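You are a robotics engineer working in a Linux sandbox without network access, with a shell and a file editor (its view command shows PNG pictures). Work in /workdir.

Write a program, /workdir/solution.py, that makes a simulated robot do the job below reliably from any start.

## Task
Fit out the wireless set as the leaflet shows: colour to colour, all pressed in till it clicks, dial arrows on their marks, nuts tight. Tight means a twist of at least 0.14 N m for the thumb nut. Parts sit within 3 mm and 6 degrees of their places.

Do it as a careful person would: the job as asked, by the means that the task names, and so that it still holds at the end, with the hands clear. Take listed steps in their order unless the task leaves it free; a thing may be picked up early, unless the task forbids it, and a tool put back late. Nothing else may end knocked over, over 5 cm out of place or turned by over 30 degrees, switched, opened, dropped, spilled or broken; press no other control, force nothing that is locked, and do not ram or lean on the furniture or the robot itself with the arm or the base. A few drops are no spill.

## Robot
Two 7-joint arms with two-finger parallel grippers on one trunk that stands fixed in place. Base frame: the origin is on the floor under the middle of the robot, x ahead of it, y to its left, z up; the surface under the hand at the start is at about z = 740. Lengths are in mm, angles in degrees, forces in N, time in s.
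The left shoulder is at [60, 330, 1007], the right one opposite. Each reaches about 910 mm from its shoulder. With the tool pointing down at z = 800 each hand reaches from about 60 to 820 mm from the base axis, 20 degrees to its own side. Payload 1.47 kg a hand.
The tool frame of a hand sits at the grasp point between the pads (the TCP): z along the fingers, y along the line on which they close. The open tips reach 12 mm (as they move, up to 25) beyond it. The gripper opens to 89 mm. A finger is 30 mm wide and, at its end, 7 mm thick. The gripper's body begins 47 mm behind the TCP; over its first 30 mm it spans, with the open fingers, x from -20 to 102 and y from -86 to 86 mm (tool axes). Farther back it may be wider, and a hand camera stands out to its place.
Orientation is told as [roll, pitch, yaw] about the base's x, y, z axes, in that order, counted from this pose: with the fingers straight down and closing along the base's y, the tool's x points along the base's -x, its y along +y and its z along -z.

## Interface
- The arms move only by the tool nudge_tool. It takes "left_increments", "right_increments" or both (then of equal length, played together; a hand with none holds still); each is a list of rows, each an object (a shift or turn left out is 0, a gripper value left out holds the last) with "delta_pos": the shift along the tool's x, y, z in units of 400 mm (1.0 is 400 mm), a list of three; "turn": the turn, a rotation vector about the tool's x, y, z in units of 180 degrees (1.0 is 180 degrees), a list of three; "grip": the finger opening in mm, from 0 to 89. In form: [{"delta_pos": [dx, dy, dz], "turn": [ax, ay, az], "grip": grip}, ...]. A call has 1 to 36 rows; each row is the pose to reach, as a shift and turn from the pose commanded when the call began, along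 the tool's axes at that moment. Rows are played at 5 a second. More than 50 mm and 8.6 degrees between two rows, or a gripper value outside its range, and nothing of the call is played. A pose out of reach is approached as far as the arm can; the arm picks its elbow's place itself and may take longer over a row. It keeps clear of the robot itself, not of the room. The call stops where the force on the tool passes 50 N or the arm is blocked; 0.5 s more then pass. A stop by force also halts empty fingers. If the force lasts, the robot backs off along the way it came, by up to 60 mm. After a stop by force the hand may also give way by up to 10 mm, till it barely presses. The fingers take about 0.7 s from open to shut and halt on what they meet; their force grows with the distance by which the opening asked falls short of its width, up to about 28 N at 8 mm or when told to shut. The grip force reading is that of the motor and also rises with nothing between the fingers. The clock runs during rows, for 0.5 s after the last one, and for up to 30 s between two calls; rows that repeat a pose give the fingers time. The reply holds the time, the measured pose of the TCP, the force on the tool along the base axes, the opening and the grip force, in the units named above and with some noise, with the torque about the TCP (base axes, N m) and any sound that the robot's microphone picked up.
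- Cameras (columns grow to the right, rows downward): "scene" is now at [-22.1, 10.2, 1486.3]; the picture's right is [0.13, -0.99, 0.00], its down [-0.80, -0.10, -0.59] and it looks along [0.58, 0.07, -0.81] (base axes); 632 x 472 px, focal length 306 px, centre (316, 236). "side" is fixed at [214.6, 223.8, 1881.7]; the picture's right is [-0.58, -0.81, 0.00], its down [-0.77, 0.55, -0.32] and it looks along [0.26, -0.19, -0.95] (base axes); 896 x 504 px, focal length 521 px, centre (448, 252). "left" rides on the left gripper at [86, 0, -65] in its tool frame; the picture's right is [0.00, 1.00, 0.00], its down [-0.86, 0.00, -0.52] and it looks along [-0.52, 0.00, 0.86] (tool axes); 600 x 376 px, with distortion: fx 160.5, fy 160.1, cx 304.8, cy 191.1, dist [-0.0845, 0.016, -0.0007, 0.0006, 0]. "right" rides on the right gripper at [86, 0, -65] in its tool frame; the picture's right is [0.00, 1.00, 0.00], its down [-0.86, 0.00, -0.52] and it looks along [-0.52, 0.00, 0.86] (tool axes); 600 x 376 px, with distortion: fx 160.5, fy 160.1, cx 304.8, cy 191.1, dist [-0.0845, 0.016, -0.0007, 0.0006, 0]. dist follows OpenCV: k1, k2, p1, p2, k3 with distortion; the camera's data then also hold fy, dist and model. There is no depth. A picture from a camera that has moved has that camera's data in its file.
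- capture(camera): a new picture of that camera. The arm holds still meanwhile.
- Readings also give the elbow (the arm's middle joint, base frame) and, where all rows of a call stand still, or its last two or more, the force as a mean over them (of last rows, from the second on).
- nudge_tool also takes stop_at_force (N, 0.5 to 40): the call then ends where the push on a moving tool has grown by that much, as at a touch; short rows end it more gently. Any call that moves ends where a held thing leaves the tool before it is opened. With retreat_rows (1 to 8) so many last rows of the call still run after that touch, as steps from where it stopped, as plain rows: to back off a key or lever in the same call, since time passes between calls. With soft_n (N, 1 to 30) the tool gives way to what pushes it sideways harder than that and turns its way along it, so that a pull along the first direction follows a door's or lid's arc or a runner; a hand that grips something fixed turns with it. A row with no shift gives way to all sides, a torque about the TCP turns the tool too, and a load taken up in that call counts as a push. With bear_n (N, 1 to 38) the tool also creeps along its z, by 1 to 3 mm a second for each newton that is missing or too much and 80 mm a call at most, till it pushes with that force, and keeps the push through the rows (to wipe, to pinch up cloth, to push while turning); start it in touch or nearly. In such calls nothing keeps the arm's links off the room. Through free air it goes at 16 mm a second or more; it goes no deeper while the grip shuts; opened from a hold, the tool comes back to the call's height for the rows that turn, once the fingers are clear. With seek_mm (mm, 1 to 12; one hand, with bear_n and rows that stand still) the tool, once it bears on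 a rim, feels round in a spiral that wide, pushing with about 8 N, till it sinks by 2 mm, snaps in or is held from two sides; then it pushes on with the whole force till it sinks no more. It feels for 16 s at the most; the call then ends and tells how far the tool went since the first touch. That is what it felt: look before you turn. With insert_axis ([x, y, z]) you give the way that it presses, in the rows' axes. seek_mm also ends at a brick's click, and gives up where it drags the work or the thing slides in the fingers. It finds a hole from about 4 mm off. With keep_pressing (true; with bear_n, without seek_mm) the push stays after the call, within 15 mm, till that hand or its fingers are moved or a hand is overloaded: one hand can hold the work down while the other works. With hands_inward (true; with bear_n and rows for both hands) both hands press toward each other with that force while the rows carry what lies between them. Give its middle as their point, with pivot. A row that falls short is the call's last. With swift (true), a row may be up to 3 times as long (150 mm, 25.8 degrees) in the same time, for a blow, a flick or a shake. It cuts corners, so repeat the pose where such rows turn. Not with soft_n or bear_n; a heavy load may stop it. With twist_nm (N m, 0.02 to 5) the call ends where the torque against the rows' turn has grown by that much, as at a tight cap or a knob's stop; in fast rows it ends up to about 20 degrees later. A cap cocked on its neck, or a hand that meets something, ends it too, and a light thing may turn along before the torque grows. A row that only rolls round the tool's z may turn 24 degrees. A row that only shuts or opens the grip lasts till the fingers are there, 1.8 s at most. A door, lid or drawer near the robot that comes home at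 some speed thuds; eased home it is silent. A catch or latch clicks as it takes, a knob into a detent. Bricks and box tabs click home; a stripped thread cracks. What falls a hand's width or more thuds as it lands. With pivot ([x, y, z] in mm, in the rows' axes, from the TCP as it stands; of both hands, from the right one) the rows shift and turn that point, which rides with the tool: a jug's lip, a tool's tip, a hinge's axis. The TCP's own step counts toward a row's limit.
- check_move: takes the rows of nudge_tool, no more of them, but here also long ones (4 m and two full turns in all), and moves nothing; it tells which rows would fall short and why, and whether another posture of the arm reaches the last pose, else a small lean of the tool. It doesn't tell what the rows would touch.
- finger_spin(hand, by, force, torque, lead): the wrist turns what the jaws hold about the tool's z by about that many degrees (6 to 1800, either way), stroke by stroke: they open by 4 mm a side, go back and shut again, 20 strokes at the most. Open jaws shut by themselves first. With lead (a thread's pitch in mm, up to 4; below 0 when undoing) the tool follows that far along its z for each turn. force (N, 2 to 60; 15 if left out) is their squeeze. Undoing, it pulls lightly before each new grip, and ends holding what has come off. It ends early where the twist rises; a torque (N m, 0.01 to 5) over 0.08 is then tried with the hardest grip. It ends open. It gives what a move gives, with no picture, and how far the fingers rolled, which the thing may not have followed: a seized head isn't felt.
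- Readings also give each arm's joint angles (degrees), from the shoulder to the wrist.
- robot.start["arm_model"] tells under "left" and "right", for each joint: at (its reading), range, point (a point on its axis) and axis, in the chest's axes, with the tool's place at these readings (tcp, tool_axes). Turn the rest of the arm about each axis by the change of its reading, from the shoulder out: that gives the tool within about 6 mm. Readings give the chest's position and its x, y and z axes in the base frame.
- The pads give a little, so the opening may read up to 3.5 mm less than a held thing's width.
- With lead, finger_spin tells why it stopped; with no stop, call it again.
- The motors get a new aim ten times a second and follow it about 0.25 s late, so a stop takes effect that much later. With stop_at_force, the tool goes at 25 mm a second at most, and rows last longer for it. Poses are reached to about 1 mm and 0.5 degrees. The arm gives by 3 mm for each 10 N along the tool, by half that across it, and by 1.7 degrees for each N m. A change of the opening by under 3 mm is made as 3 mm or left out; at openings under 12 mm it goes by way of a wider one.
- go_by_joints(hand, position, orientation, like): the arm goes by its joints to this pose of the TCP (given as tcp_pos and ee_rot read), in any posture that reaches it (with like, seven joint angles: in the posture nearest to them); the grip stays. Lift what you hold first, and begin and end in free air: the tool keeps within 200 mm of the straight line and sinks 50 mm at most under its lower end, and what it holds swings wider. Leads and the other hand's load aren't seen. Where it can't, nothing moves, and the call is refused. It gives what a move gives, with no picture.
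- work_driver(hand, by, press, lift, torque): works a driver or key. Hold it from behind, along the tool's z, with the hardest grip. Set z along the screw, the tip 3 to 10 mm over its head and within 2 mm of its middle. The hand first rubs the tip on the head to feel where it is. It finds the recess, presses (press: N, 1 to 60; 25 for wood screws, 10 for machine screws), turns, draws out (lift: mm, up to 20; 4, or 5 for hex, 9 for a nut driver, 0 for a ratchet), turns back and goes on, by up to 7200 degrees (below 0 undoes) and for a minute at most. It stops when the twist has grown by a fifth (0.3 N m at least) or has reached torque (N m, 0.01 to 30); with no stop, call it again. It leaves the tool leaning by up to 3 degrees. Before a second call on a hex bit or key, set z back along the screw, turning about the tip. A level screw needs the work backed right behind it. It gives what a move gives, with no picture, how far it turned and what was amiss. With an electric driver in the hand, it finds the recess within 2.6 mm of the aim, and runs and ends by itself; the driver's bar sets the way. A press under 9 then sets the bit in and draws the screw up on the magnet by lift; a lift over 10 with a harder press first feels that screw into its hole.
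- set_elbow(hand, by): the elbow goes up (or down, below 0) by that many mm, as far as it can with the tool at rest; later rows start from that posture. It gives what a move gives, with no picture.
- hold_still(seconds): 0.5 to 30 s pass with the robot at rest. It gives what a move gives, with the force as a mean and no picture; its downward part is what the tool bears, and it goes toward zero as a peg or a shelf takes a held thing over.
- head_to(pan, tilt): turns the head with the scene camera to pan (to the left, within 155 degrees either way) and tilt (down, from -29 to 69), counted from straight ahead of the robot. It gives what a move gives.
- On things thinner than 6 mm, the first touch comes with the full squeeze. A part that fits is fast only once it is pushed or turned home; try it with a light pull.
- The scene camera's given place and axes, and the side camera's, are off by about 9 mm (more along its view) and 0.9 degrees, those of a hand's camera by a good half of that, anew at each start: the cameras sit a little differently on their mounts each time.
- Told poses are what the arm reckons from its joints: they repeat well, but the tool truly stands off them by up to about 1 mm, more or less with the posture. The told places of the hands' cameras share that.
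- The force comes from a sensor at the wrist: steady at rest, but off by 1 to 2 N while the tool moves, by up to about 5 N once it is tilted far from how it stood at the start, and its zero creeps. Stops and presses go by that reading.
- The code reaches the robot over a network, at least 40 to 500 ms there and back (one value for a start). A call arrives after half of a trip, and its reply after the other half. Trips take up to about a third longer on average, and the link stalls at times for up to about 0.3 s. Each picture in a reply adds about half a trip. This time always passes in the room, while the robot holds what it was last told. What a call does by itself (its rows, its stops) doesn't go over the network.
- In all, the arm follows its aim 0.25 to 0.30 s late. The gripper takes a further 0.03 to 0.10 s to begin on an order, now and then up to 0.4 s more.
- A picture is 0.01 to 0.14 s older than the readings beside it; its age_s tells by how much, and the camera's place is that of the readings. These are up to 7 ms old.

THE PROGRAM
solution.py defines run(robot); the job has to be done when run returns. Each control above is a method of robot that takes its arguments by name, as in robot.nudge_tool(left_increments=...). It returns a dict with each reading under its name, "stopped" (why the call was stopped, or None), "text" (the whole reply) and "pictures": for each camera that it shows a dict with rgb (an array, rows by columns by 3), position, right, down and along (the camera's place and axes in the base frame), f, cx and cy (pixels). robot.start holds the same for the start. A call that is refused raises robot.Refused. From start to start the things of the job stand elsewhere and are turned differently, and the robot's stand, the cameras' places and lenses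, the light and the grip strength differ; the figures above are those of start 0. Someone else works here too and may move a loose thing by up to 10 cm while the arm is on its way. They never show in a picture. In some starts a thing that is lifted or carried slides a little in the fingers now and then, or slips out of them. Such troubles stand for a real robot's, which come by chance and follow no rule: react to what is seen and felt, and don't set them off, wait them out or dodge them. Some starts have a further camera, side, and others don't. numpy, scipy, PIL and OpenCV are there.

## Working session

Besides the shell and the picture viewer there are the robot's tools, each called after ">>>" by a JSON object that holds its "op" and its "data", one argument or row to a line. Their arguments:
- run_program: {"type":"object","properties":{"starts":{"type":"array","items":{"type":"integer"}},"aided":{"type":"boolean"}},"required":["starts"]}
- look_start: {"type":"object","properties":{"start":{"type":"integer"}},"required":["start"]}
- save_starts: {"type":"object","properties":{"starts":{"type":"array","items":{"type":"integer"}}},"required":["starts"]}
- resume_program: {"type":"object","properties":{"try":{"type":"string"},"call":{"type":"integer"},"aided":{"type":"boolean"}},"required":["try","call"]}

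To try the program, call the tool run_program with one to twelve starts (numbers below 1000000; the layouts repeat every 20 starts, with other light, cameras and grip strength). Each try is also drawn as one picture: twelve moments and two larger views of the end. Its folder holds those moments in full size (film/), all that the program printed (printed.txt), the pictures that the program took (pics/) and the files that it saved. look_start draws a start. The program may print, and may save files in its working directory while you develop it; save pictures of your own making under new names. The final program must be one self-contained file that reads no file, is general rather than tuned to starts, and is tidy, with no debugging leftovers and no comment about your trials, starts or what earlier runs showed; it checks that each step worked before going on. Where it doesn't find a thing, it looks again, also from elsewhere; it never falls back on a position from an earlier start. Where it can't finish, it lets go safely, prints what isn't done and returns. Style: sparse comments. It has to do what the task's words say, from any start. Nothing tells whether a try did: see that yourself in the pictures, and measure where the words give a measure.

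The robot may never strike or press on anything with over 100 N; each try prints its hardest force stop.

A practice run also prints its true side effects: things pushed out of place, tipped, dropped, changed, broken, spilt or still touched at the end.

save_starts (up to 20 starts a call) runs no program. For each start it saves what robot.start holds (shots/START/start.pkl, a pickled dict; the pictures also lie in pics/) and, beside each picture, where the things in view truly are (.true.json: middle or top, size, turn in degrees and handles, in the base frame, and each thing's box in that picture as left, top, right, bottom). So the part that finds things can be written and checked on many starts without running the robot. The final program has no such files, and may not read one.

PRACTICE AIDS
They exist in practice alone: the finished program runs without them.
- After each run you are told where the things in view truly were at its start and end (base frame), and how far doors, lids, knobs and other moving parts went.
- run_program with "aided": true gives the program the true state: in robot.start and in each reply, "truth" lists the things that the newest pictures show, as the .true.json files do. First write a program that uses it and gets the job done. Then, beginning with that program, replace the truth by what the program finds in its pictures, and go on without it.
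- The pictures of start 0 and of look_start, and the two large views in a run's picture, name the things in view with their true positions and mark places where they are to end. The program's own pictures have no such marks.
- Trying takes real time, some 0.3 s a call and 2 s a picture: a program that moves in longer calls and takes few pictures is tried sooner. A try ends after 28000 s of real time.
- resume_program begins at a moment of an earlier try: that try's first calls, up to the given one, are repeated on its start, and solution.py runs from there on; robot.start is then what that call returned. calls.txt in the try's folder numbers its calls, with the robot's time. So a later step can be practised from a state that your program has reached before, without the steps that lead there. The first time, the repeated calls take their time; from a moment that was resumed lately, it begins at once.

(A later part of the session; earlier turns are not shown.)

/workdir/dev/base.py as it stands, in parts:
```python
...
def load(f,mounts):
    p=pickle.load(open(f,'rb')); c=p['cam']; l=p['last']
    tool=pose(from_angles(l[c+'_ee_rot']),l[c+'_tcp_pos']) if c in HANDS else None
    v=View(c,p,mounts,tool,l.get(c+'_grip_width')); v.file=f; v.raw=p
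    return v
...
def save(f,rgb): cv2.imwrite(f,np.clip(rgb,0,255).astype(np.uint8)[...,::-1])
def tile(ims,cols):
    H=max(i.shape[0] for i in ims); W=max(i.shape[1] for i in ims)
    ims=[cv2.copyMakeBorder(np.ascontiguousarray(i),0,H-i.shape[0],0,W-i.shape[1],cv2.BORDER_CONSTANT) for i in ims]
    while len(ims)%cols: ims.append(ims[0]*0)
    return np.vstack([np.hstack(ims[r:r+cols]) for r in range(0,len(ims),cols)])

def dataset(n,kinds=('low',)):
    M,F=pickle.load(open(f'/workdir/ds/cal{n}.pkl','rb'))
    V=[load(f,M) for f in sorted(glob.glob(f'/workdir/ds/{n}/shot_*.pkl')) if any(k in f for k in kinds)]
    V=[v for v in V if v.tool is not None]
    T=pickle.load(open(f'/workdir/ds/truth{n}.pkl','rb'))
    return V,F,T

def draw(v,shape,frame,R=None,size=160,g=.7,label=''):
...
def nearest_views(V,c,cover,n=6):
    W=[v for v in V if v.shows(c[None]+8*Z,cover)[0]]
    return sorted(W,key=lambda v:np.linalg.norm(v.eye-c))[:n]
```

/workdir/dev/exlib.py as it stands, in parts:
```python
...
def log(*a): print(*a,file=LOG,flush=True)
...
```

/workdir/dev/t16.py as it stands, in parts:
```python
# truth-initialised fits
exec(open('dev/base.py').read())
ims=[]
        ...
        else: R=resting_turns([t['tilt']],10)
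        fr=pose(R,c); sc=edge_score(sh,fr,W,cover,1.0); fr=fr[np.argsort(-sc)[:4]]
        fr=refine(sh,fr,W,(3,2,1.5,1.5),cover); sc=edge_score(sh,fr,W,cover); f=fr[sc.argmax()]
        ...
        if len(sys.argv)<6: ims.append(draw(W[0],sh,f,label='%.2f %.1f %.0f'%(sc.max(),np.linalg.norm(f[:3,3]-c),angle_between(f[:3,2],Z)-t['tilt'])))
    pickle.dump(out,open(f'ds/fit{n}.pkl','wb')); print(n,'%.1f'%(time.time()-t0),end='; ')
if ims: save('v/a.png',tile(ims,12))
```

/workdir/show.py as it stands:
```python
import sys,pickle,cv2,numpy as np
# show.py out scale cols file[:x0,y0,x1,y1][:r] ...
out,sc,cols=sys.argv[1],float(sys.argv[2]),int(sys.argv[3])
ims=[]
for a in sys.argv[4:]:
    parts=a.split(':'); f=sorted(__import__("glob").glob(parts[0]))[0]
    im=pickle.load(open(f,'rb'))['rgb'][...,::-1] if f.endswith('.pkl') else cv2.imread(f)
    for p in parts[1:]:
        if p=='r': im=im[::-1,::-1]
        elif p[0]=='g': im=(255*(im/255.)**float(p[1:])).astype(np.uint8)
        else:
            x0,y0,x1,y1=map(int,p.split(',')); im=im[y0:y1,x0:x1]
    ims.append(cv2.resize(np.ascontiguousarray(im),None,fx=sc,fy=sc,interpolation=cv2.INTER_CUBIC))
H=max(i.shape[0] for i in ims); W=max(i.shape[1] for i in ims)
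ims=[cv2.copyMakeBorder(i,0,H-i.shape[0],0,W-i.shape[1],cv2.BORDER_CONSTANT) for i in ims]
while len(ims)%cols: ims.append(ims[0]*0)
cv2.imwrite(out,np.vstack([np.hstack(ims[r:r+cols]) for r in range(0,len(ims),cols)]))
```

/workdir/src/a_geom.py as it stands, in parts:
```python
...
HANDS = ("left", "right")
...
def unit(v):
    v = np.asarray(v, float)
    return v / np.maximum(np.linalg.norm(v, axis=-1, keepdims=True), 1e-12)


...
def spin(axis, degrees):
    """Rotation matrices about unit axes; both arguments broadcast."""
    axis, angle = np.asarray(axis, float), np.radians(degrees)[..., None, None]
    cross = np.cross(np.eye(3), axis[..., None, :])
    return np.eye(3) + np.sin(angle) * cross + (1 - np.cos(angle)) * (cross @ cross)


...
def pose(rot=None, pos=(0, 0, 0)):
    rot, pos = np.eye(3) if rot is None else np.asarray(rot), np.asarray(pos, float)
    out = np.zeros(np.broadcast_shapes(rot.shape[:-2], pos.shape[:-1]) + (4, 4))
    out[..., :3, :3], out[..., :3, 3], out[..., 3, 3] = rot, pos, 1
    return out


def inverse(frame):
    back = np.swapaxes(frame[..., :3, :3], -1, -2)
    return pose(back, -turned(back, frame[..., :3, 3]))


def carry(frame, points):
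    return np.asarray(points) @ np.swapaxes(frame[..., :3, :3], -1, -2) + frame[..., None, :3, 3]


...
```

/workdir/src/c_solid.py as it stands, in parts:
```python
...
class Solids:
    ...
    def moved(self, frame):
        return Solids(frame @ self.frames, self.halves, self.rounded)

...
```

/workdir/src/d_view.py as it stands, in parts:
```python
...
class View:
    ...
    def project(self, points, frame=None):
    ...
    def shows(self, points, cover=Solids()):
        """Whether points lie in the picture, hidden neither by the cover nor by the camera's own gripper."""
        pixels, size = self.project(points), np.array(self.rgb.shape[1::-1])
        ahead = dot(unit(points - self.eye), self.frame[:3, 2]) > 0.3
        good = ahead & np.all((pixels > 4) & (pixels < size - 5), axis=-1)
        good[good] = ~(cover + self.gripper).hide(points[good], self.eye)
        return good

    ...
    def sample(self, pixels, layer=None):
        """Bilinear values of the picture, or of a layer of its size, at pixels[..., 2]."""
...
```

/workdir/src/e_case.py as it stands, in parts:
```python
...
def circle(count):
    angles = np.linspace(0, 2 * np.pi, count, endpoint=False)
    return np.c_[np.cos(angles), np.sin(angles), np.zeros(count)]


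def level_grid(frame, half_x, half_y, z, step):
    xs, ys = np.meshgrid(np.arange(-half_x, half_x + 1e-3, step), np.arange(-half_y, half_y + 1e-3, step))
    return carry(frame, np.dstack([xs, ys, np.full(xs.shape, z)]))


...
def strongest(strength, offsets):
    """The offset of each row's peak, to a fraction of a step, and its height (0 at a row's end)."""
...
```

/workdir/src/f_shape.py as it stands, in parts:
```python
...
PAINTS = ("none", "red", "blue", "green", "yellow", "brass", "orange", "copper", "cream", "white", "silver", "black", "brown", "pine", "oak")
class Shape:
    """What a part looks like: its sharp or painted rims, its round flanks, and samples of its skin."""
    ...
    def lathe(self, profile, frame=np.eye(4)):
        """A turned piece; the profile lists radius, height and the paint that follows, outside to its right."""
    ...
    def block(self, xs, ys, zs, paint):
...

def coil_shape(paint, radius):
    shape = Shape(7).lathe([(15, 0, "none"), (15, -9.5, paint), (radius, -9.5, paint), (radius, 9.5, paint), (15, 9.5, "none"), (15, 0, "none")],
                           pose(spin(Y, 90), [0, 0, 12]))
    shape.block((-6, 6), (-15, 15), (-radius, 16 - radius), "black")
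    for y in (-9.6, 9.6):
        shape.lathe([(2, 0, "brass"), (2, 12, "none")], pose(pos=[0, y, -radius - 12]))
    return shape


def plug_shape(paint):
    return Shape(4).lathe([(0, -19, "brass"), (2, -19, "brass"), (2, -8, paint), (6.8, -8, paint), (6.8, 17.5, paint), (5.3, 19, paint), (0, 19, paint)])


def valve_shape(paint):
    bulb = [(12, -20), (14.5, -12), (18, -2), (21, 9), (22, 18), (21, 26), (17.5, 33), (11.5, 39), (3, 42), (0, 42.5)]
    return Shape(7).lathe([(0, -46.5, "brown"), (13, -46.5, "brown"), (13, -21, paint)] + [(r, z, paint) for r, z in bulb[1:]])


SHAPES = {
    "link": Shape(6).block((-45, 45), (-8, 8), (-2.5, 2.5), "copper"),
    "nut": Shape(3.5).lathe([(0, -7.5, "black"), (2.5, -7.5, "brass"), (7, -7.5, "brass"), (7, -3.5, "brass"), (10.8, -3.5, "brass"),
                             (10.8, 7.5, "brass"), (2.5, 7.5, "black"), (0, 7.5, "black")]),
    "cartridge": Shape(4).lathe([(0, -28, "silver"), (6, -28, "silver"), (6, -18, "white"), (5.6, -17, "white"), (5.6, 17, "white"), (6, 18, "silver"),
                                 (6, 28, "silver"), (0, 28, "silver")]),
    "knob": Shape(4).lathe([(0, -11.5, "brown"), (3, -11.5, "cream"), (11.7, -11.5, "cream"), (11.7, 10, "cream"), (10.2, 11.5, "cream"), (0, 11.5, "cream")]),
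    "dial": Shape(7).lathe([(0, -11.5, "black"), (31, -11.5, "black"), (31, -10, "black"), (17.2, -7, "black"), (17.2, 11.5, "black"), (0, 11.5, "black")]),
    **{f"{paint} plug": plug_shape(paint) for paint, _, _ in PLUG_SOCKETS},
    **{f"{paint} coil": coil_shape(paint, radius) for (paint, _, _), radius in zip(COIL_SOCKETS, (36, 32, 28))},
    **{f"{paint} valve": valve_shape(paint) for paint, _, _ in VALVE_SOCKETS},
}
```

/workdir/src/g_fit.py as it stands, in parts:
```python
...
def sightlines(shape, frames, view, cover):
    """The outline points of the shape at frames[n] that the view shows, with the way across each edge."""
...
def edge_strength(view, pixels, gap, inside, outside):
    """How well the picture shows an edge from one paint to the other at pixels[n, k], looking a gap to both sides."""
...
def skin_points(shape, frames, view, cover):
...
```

View /workdir/v/a.png

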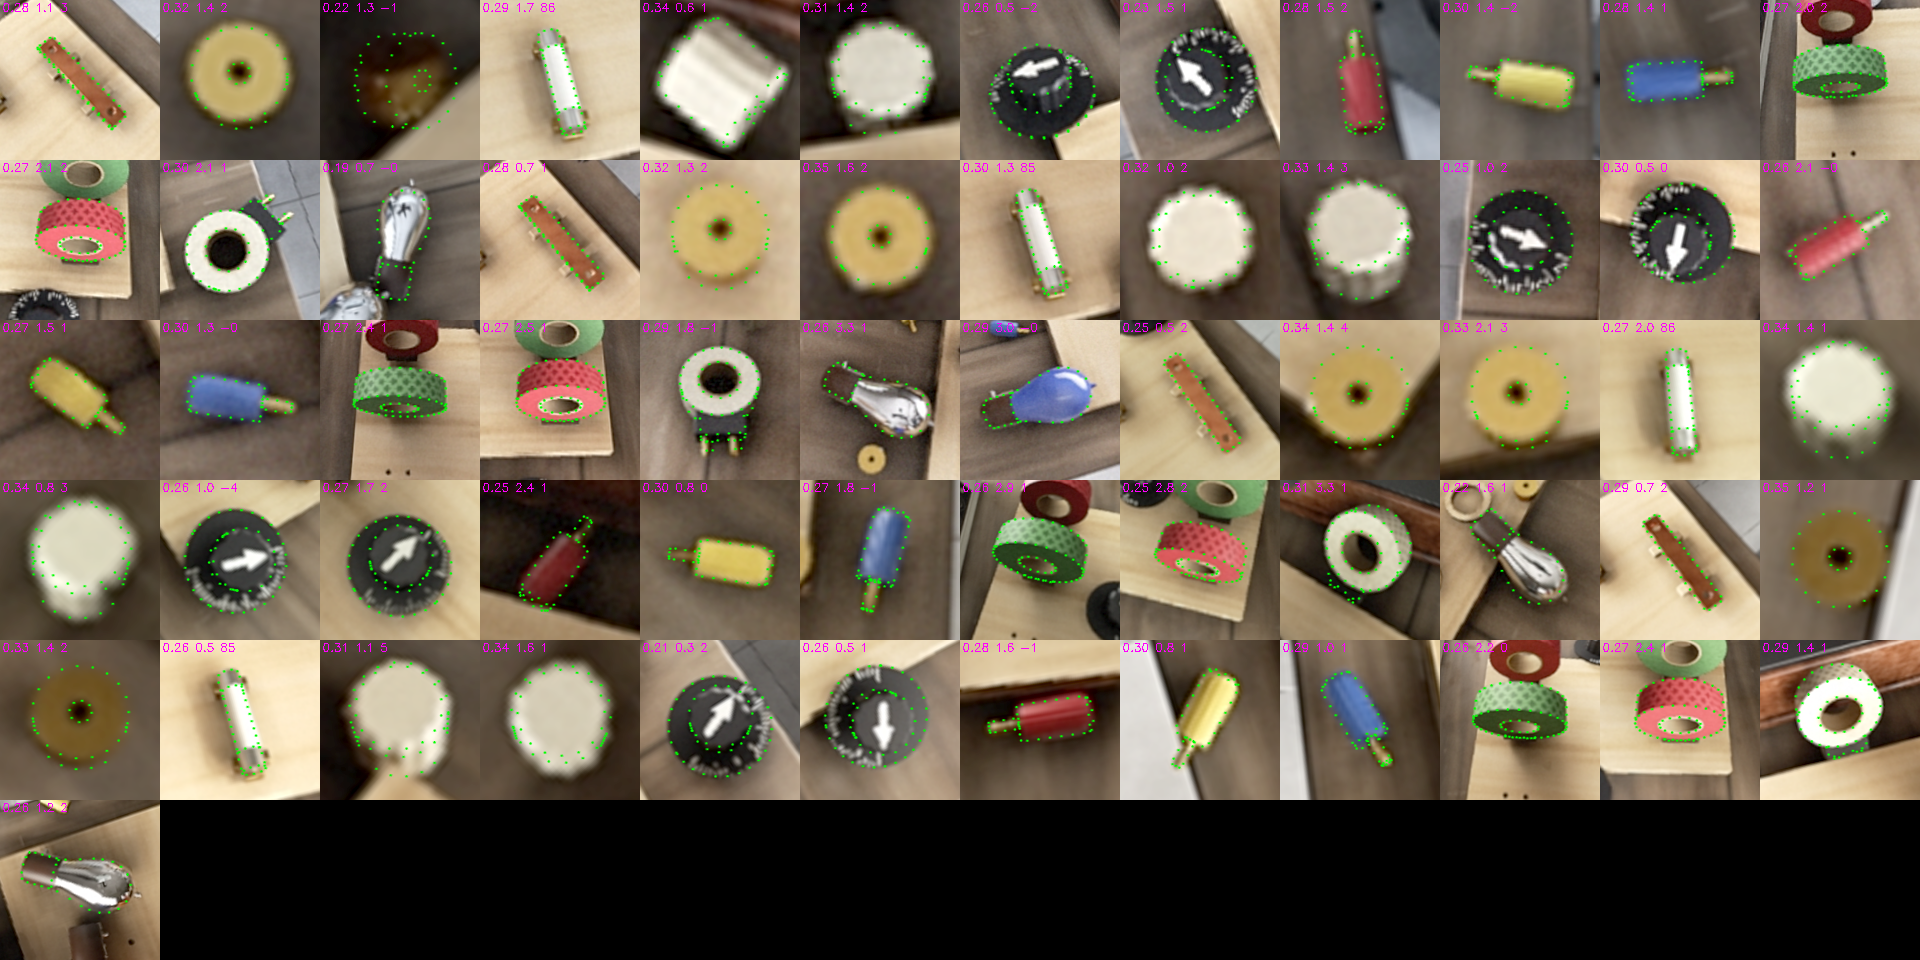

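```bash
cd /workdir && python3 dev/t16.py $(seq 0 19) && cat > dev/t17.py <<'E'
# geometry residuals
exec(open('dev/base.py').read())
acc={}; off={}
for n in range(20):
    V,F,T=dataset(n,('low',)); cover=box((-197,197),(-122,122),(740,818)).moved(F)
    for k,f,t in pickle.load(open(f'ds/fit{n}.pkl','rb')):
        g=k if 'coil' in k else k.split()[-1]
        off.setdefault(g,[]).append(np.r_[(np.array(t['centre'])-f[:3,3])@f[:3,:3],f[2,3]-t['centre'][2]])
        if 'silver' in k and False: continue
        for v in nearest_views(V,f[:3,3],cover,5):
            _,P,A,uv,st,ins,outs=sightlines(SHAPES[k],f[None],v,cover)
            o=np.linspace(-3,3,25); c,m=edge_strength(v,uv[:,None]+st[:,None]*o[:,None],unit(st)[:,None],ins,outs)
            s,h=strongest(c,o); L=carry(inverse(f),P); A=A@f[:3,:3]
            for l,a,s_,h_ in zip(L,A,s,h):
                if h_<.2: continue
                if 'coil' in k:
                    if abs(abs(l[0])-9.5)<.01 or l[2]>12-int(SHAPES[k].solids.halves[0,0])+4.1:
                        q=l-12*Z; r=np.hypot(q[1],q[2]); key=(g,'ring',round(r)); J=[a@unit(q*[0,1,1]),a[0]*np.sign(l[0]),a[2]]
                    elif abs(l[0])<2.1 and abs(abs(l[1])-9.6)<2.1 and l[2]<-27: key=('coil','pin',0); J=[a@unit([l[0],l[1]-9.6*np.sign(l[1]),0]),a[1]*np.sign(l[1]),0]
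                    else: key=(g,'block',int(l[2]<-27.9 and abs(l[2]-round(l[2]/4)*4)<.01)); J=a*np.sign(l)
                elif k=='link': key=(g,0,0); J=a*np.sign(l)
                else: key=(g,round(l[2],1),round(np.hypot(*l[:2]),1)); J=[a@unit(l*[1,1,0]),a[2],0]
                acc.setdefault(key,[]).append(np.r_[J,s_])
for g in off: print(g,'truth in local',np.median(off[g],0))
last=None
for k in sorted(acc,key=lambda k:(k[0],str(k[1]) if isinstance(k[1],str) else k[1],k[2])):
    A=np.array(acc[k]); w=np.ones(len(A))
    if len(A)<60: continue
    for _ in range(8):
        B=A[:,:3]*w[:,None]; s=np.linalg.solve(B.T@B+np.eye(3)*3,B.T@(A[:,3]*w)); w=1/np.sqrt(1+((A[:,:3]@s-A[:,3])/.5)**2)
    if k[0]!=last: print('\n',k[0],end=': '); last=k[0]
    print('(%s,%s:%s)'%(k[2],k[1],' '.join('%.1f'%x for x in (s if s[2] else s[:2]))),end=' ')
E
python3 dev/t17.py
```

```text
0 0.9; 1 0.9; 2 0.9; 3 0.9; 4 0.9; 5 0.9; 6 0.9; 7 0.8; 8 0.8; 9 0.8; 10 0.9; 11 0.8; 12 0.9; 13 0.8; 14 0.9; 15 0.9; 16 0.8; 17 0.9; 18 0.8; 19 0.9; link truth in local [-0.08  0.11  0.21 -0.21]
nut truth in local [ 0.41 -0.29 -0.39  0.4 ]
cartridge truth in local [-0.38  0.1   0.04 -0.38]
knob truth in local [ 0.08  0.15 -0.37  0.46]
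dial truth in local [-0.11  0.25 -0.34  0.35]
plug truth in local [-0.33 -0.19 -0.34 -0.39]
green coil truth in local [-0.27  0.26 -1.79  1.79]
red coil truth in local [-0.28  0.59 -1.64  1.64]
cream coil truth in local [ 0.36 -0.02 -1.77  0.81]
valve truth in local [-0.59  0.16 -1.99 -0.49]

 cartridge: (6.0,-28.0:-0.3 -0.3) (6.0,-25.5:-0.5 0.0) (6.0,-20.5:-0.4 0.0) (6.0,-18.0:0.2 -0.5) (5.8,-17.5:0.4 0.2) (5.6,-14.9:0.6 -0.0) (5.6,-10.6:0.6 -0.0) (5.6,-6.4:0.5 -0.0) (5.6,-2.1:0.5 -0.0) (5.6,2.1:0.5 -0.0) (5.6,6.4:0.5 -0.0) (5.6,10.6:0.5 -0.0) (5.6,14.9:0.6 0.0) (5.8,17.5:0.4 -0.2) (6.0,18.0:0.2 0.4) (6.0,20.5:-0.4 -0.0) (6.0,25.5:-0.6 0.0) (6.0,28.0:-0.5 0.6) 
 coil: (0,pin:-0.4 -0.0) 
 cream coil: (0,block:0.6 0.8 0.2) (1,block:1.7 0.3 0.6) (15,ring:-1.3 0.7 0.4) (28,ring:0.5 0.1 0.3) 
 dial: (31.0,-11.5:-0.3 0.8) (31.0,-10.8:-0.4 -0.0) (31.0,-10.0:-0.1 0.2) (17.2,-7.0:-0.5 -0.9) (17.2,-3.9:-0.6 -0.0) (17.2,2.2:-0.5 -0.0) (17.2,8.4:-0.4 0.0) (17.2,11.5:-0.5 -1.3) 
 green coil: (1,block:1.8 0.4 1.1) (15,ring:0.1 0.4 -1.0) (36,ring:-0.1 0.0 0.3) 
 knob: (3.0,-11.5:-0.7 0.6) (11.7,-11.5:0.3 0.0) (11.7,-9.4:0.3 -0.0) (11.7,-9.3:0.3 0.0) (11.7,-5.1:0.1 0.0) (11.7,-5.0:0.4 -0.0) (11.7,-0.8:0.3 -0.0) (11.7,-0.7:0.4 0.0) (11.7,3.5:0.3 -0.0) (11.7,3.6:0.5 0.0) (11.7,7.8:0.4 0.0) (11.7,7.9:0.4 0.0) (11.7,10.0:0.2 -0.2) (10.2,11.5:1.5 -1.4) 
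 link: (0,0:-0.1 -0.3 -0.3) 
 nut: (2.5,-7.5:-0.2 0.4) (7.0,-7.5:-0.0 -0.5) (10.8,-3.5:-0.1 0.4) (10.8,-1.7:-0.2 -0.0) (10.8,2.0:-0.0 -0.0) (10.8,5.7:0.3 -0.0) (2.5,7.5:-0.4 0.2) (10.8,7.5:0.3 -0.0) 
 plug: (2.0,-19.0:-1.0 -0.2) (2.0,-17.2:-0.4 -0.0) (2.0,-13.5:-0.3 0.0) (2.0,-9.8:-0.2 -0.0) (2.0,-8.0:0.1 0.1) (6.8,-8.0:-0.9 0.0) (6.8,-5.9:-0.2 0.0) (6.8,-1.6:-0.0 -0.0) (6.8,2.6:0.1 0.0) (6.8,6.9:0.2 -0.0) (6.8,11.1:0.2 -0.0) (6.8,15.4:-0.0 0.0) (6.8,17.5:-1.3 1.0) (6.0,18.2:-0.4 -0.4) (6.1,18.2:-0.5 -0.5) (6.0,18.3:-0.4 -0.4) (6.1,18.3:-0.3 -0.3) (5.3,19.0:-0.2 -0.4) 
 red coil: (1,block:0.6 0.8 -0.3) (15,ring:0.1 0.2 -0.5) (32,ring:-0.2 0.1 0.5) 
 valve: (13.0,-46.5:-0.2 -0.5) (13.0,-43.3:-0.2 -0.0) (13.0,-36.9:-0.1 -0.0) (13.0,-30.6:0.0 0.0) (13.0,-24.2:-0.1 0.0) (13.0,-21.0:-0.1 0.7) (13.8,-16.5:-0.7 0.1) (17.1,-4.5:-0.6 0.2) (21.5,13.5:-0.6 0.1) (21.5,22.0:-0.4 -0.1) (19.2,29.5:-0.1 -0.1) (14.5,36.0:0.1 0.1) 
```

```bash
cd /workdir && python3 - <<'E'
s=open('src/f_shape.py').read()
a=s.index('def coil_shape')
s=s[:a]+'''def coil_shape(paint, radius):
    shape = Shape(7).lathe([(14.5, 0, "none"), (14.5, -9.5, paint), (radius, -9.5, paint), (radius, 9.5, paint), (14.5, 9.5, "none"),
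                            (14.5, 0, "none")], pose(spin(Y, 90)))
    shape.block((-7, 7), (-15.5, 15.5), (-radius - 13.5, 4 - radius), "black")
    for y in (-9.6, 9.6):
        shape.lathe([(0, 0, "brass"), (1.8, 0, "brass"), (1.8, 12, "none")], pose(pos=[0, y, -radius - 25.5]))
    return shape


def plug_shape(paint):
    return Shape(4).lathe([(0, -19, "brass"), (1.8, -19, "brass"), (1.8, -8, paint), (6.5, -8, paint), (7, 5, paint), (6.9, 16, paint),
                           (5.2, 18.7, paint), (0, 18.7, paint)])


def valve_shape(paint):
    bulb = [(12.9, -20.5), (13.6, -14), (16.5, -4.5), (20, 8), (21.6, 18), (20.7, 26), (17.5, 33), (11.5, 39), (3, 42), (0, 42.5)]
    return Shape(7).lathe([(0, -47, "brown"), (12.9, -47, "brown")] + [(r, z, paint) for r, z in bulb])


COIL_RADII = {"green": 36, "red": 32, "cream": 28}
SHAPES = {
    "link": Shape(6).block((-45, 45), (-7.9, 7.9), (-2.4, 2.4), "copper"),
    "nut": Shape(3.5).lathe([(0, -7.5, "black"), (2.2, -7.5, "brass"), (7, -7.5, "brass"), (7, -3.3, "brass"), (10.8, -3.3, "brass"),
                             (11, 7.5, "brass"), (2.2, 7.5, "black"), (0, 7.5, "black")]),
    "cartridge": Shape(4).lathe([(0, -28.3, "silver"), (5.6, -28.3, "silver"), (5.7, -18.4, "white"), (6.1, -17, "white"), (6.1, 17, "white"),
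                                 (5.7, 18.4, "silver"), (5.6, 28.3, "silver"), (0, 28.3, "silver")]),
    "knob": Shape(4).lathe([(0, -11.3, "brown"), (2.5, -11.3, "cream"), (12, -11.3, "cream"), (12, 10.6, "cream"), (0, 11.5, "cream")]),
    "dial": Shape(7).lathe([(0, -11.3, "black"), (30.8, -11.3, "black"), (30.8, -9.8, "black"), (16.8, -7.8, "black"), (16.7, 10.3, "black"),
                            (0, 11, "black")]),
    **{f"{paint} plug": plug_shape(paint) for paint, _, _ in PLUG_SOCKETS},
    **{f"{paint} coil": coil_shape(paint, radius) for paint, radius in COIL_RADII.items()},
    **{f"{paint} valve": valve_shape(paint) for paint, _, _ in VALVE_SOCKETS},
}


'''
open('src/f_shape.py','w').write(s)
s=open('dev/t16.py').read()
s=s.replace("fr=pose(R,c);","fr=pose(R,c+R[:,:,2]*(13.6 if 'coil' in k else 2 if 'valve' in k else 0));")
open('dev/t16.py','w').write(s)
E
python3 dev/t16.py $(seq 0 19) >/dev/null; cat > dev/t18.py <<'E'
exec(open('dev/base.py').read())
def lab(c):
    l=np.log(np.asarray(c)+10.); return np.stack([l.mean(-1),l[...,0]-l[...,1],l[...,2]-l[...,1]],-1)
D={}
rng=np.random.default_rng(0)
for n in range(20):
    V,F,T=dataset(n,('cal','low')); cover=box((-197,197),(-122,122),(740,818)).moved(F)
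    g=carry(F,np.concatenate([circle(16)*5.7+[x,y,820.1] for x,y in KNOB_SHAFTS+DIAL_SHAFTS]))
    ref={h:lab(np.median(np.concatenate([v.sample(v.project(g[v.shows(g+Z,POSTS.moved(F))&(np.linalg.norm(g-v.eye,axis=1)<220)])) for v in V if v.camera==h]),0)) for h in HANDS}
    fits=pickle.load(open(f'ds/fit{n}.pkl','rb'))
    for k,f,t in fits:
        for v in nearest_views(V,f[:3,3],cover,4):
            _,uv,p,w=skin_points(SHAPES[k],f[None],v,cover)
            c=lab(v.sample(uv))-ref[v.camera]
            for pi,ci,wi in zip(p,c,w): D.setdefault((k.split()[-1],PAINTS[pi]),[]).append(np.r_[ci,wi])
            if k in('nut','knob','dial','link','cartridge') or 'plug' in k:
                z=756 if f[2,3]>760 and k!='dial' or f[2,3]>766 else 740
                P=f[:3,3]*[1,1,0]+z*Z+circle(12)*(np.abs(SHAPES[k].skin[:,:3]).max()+14); P=P[v.shows(P,cover+SHAPES[k].solids.moved(f))]
                for ci in lab(v.sample(v.project(P)))-ref[v.camera]: D.setdefault(('bg','pine' if z==756 else 'oak'),[]).append(np.r_[ci,1])
pickle.dump(D,open('dev/col.pkl','wb'))
ims=[]
for k in sorted(D):
    A=np.array(D[k]); A=A[rng.choice(len(A),1500,p=A[:,3]/A[:,3].sum())]
    im=np.full((200,400,3),255,np.uint8)
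    for x in (100,300): cv2.line(im,(x if x==100 else 330,0),(x if x==100 else 330,200),(200,200,200))
    cv2.line(im,(0,100),(400,100),(200,200,200))
    for L,a,b,_ in A:
        cv2.circle(im,(int(100+a*75),int(100-b*75)),0,(0,0,0)); cv2.circle(im,(int(330+L*50),int(100-np.hypot(a,b)*np.sign(b-a)*75)),0,(200,0,0))
    cv2.putText(im,' '.join(k),(2,14),0,.5,(0,0,255),1); cv2.rectangle(im,(0,0),(399,199),(0,0,0)); ims.append(im)
    hue=np.degrees(np.arctan2(A[:,2],A[:,1])); print(k,'L',np.percentile(A[:,0],[5,50,95]),'hue',np.percentile(hue,[10,50,90]).round(),'sat',np.percentile(np.hypot(A[:,1],A[:,2]),[10,50,90]))
save('v/a.png',tile(ims,5))
E
python3 dev/t18.py
```

```text
('bg', 'oak') L [-1.44 -0.73  0.2 ] hue [-54. -42. -11.] sat [0.09 0.22 0.3 ]
('bg', 'pine') L [-1.33  0.06  0.36] hue [-63. -58. -43.] sat [0.15 0.24 0.32]
('cartridge', 'silver') L [-0.75  0.02  0.58] hue [-60. -37. 108.] sat [0.01 0.05 0.3 ]
('cartridge', 'white') L [-0.07  0.36  0.65] hue [-59. -13. 123.] sat [0.02 0.04 0.09]
('coil', 'black') L [-2.35 -1.17  0.01] hue [-121.  -15.  105.] sat [0.03 0.18 0.96]
('coil', 'brass') L [-2.2  -0.91  0.12] hue [-72. -57.   4.] sat [0.11 0.4  0.9 ]
('coil', 'cream') L [-0.77  0.3   0.58] hue [-80. -61. -39.] sat [0.03 0.06 0.22]
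('coil', 'green') L [-1.43 -0.55  0.  ] hue [-133. -130. -117.] sat [0.46 0.59 0.71]
('coil', 'red') L [-1.98 -0.7   0.1 ] hue [-8.  4.  7.] sat [0.64 1.07 1.34]
('dial', 'black') L [-2.24 -1.3   0.23] hue [-56.  63. 116.] sat [0.02 0.06 0.13]
('knob', 'brown') L [-1.88 -0.76  0.02] hue [-78. -65. -56.] sat [0.06 0.18 0.41]
('knob', 'cream') L [-0.86  0.29  0.54] hue [-78. -59.  -8.] sat [0.02 0.06 0.21]
('link', 'copper') L [-1.04 -0.61 -0.12] hue [-42. -37. -34.] sat [0.61 0.76 0.88]
('nut', 'black') L [-2.27 -1.65 -0.77] hue [-76. -68. -38.] sat [0.72 1.   1.3 ]
('nut', 'brass') L [-1.87 -0.49  0.1 ] hue [-74. -69. -59.] sat [0.48 0.63 0.81]
('plug', 'blue') L [-1.39 -0.62 -0.07] hue [105. 116. 121.] sat [0.37 0.59 0.73]
('plug', 'brass') L [-1.64 -0.67  0.01] hue [-72. -63. -39.] sat [0.24 0.48 0.75]
('plug', 'red') L [-1.6  -0.89 -0.27] hue [-4.  3.  5.] sat [0.67 1.01 1.25]
('plug', 'yellow') L [-0.77 -0.09  0.45] hue [-83. -80. -76.] sat [0.47 0.7  0.83]
('valve', 'blue') L [-1.33 -0.6   0.14] hue [ 99. 107. 115.] sat [0.39 0.65 0.91]
('valve', 'brown') L [-2.04 -1.35 -0.42] hue [-36. -23.  -4.] sat [0.16 0.31 0.49]
('valve', 'silver') L [-1.4  -0.17  0.48] hue [-51.  55. 110.] sat [0.03 0.06 0.3 ]
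```

View /workdir/v/a.png

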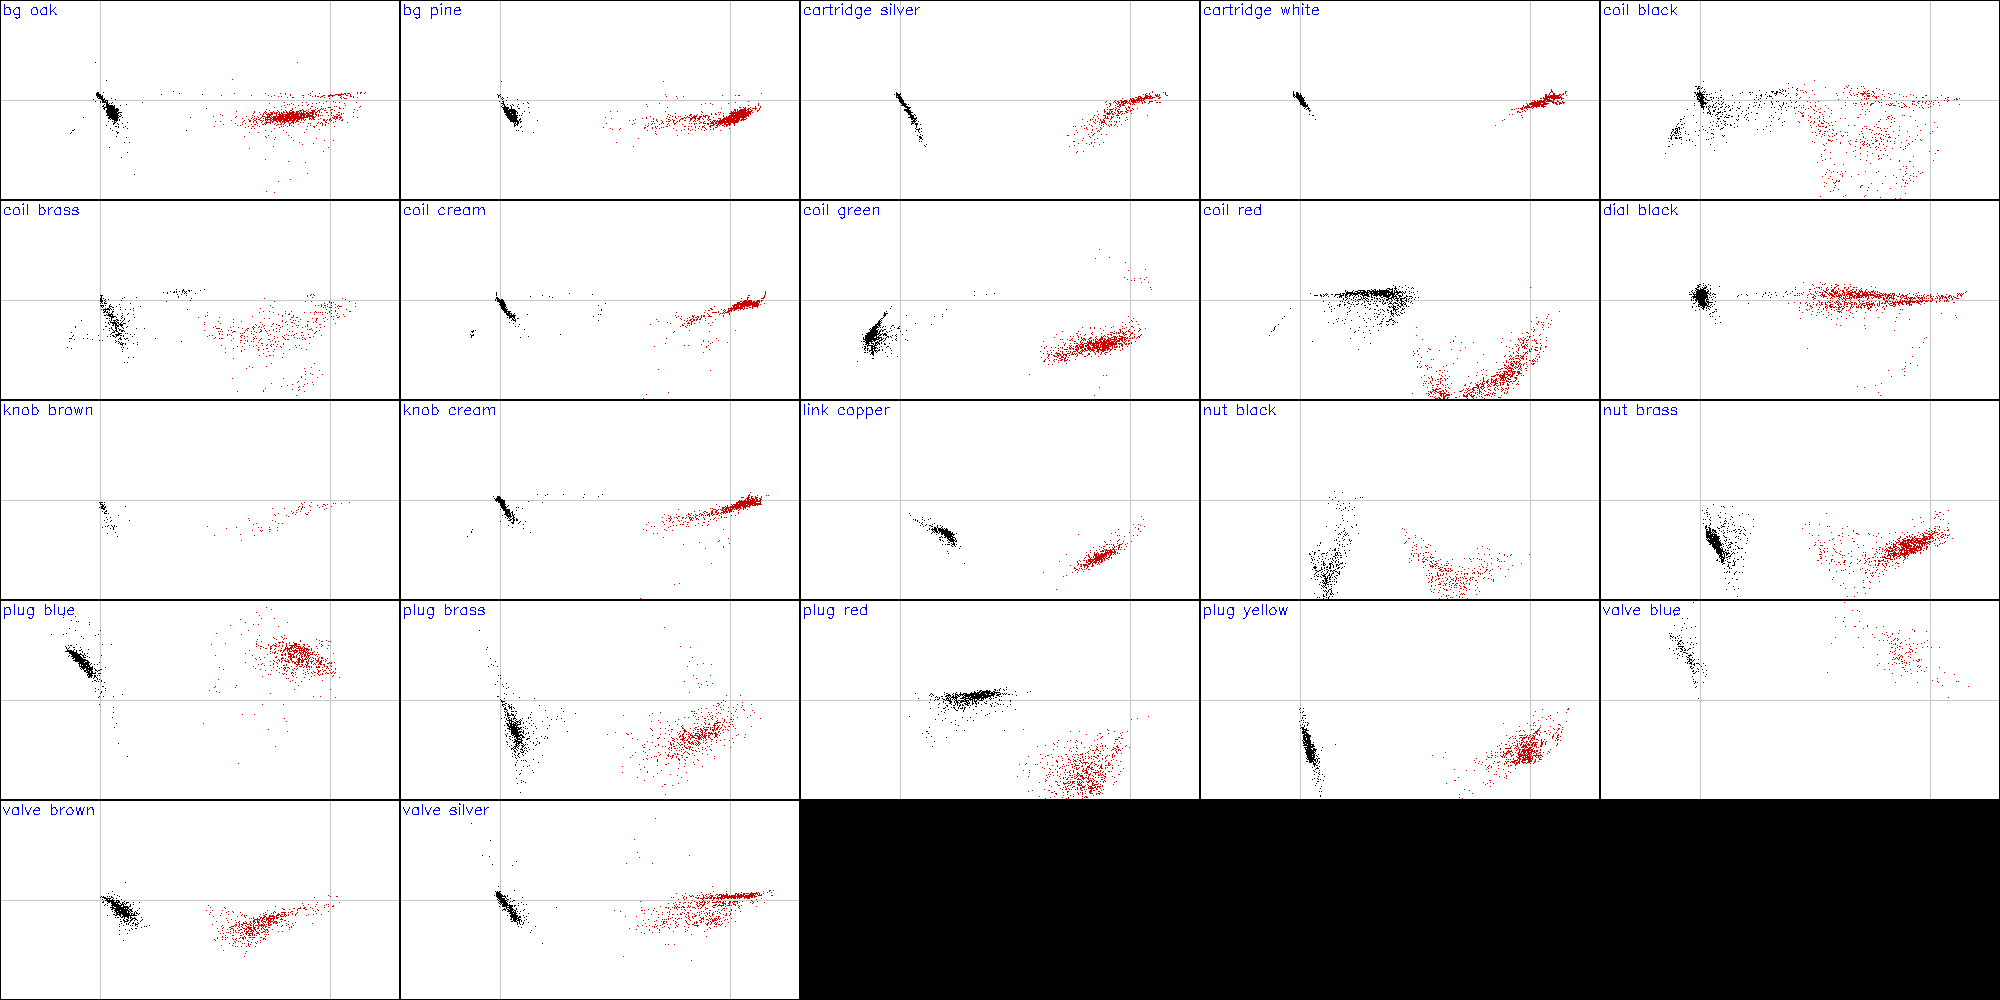

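```bash
cd /workdir
python3 show.py v/a.png 2 2 "shots/0/pics/000_side.png:300,0,896,400" "ds/6/shot_004*:100,0,632,330" "ds/7/shot_004*:100,0,632,330" "ds/3/shot_004*:100,0,632,330"
```

```text
(no output)
```

View /workdir/v/a.png

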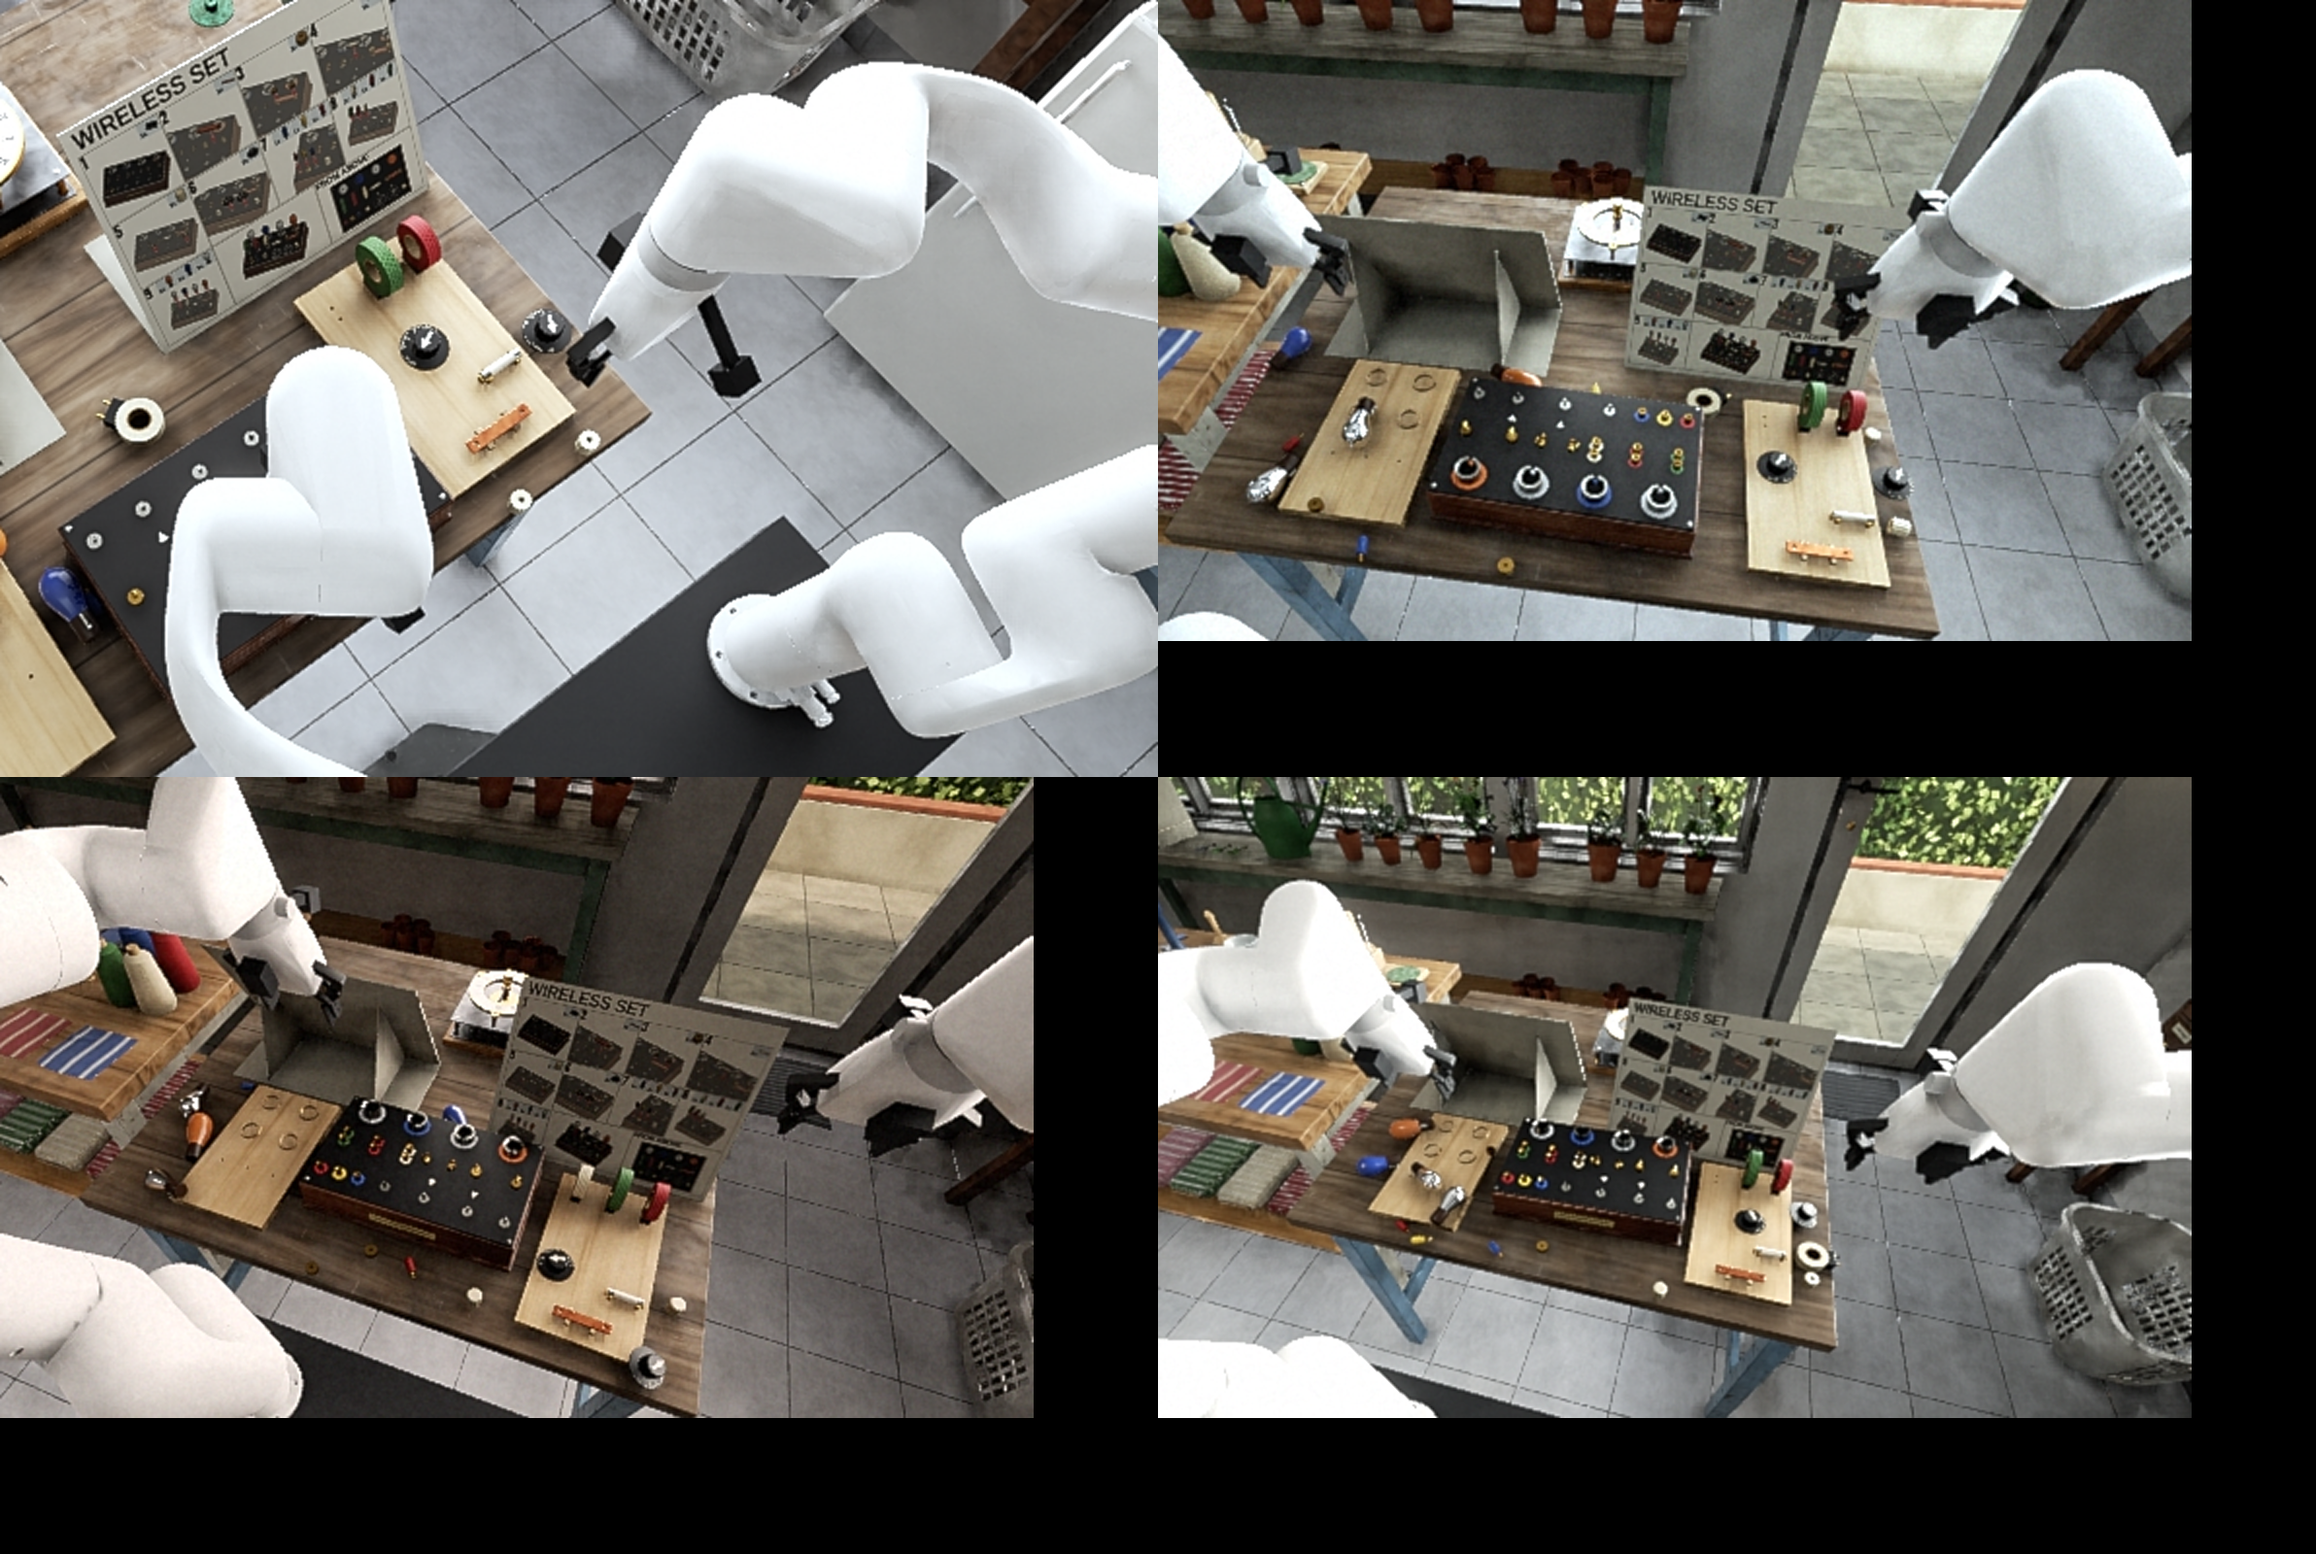

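```bash
cd /workdir && cat > dev/t19.py <<'E'
exec(open('dev/base.py').read())
ims=[]
for n in (3,6,7,12):
    V,F,T=dataset(n,('over','low'))
    for z in (740,860,900,940):
        G=level_grid(pose(spin(Z,-90),[500,800,0]),300,400,z,3)[::-1]
        W=[V[0],V[2]]+[v for v in V if v.eye[1]>F[1,3]+400 and v.eye[2]<1000][-1:]
        im=np.dstack([v.sample(v.project(G))[...,1] for v in W]).astype(np.uint8).copy()
        cv2.putText(im,'%d z%d cy%d'%(n,z,F[1,3]),(2,12),0,.4,(255,255,0),1)
        for y in (700,800,900): cv2.line(im,((1100-y)//3,255),((1100-y)//3,266),(255,0,0))
        ims.append(im)
save('v/a.png',tile(ims,8))
E
python3 dev/t19.py
```

```text
(no output)
```

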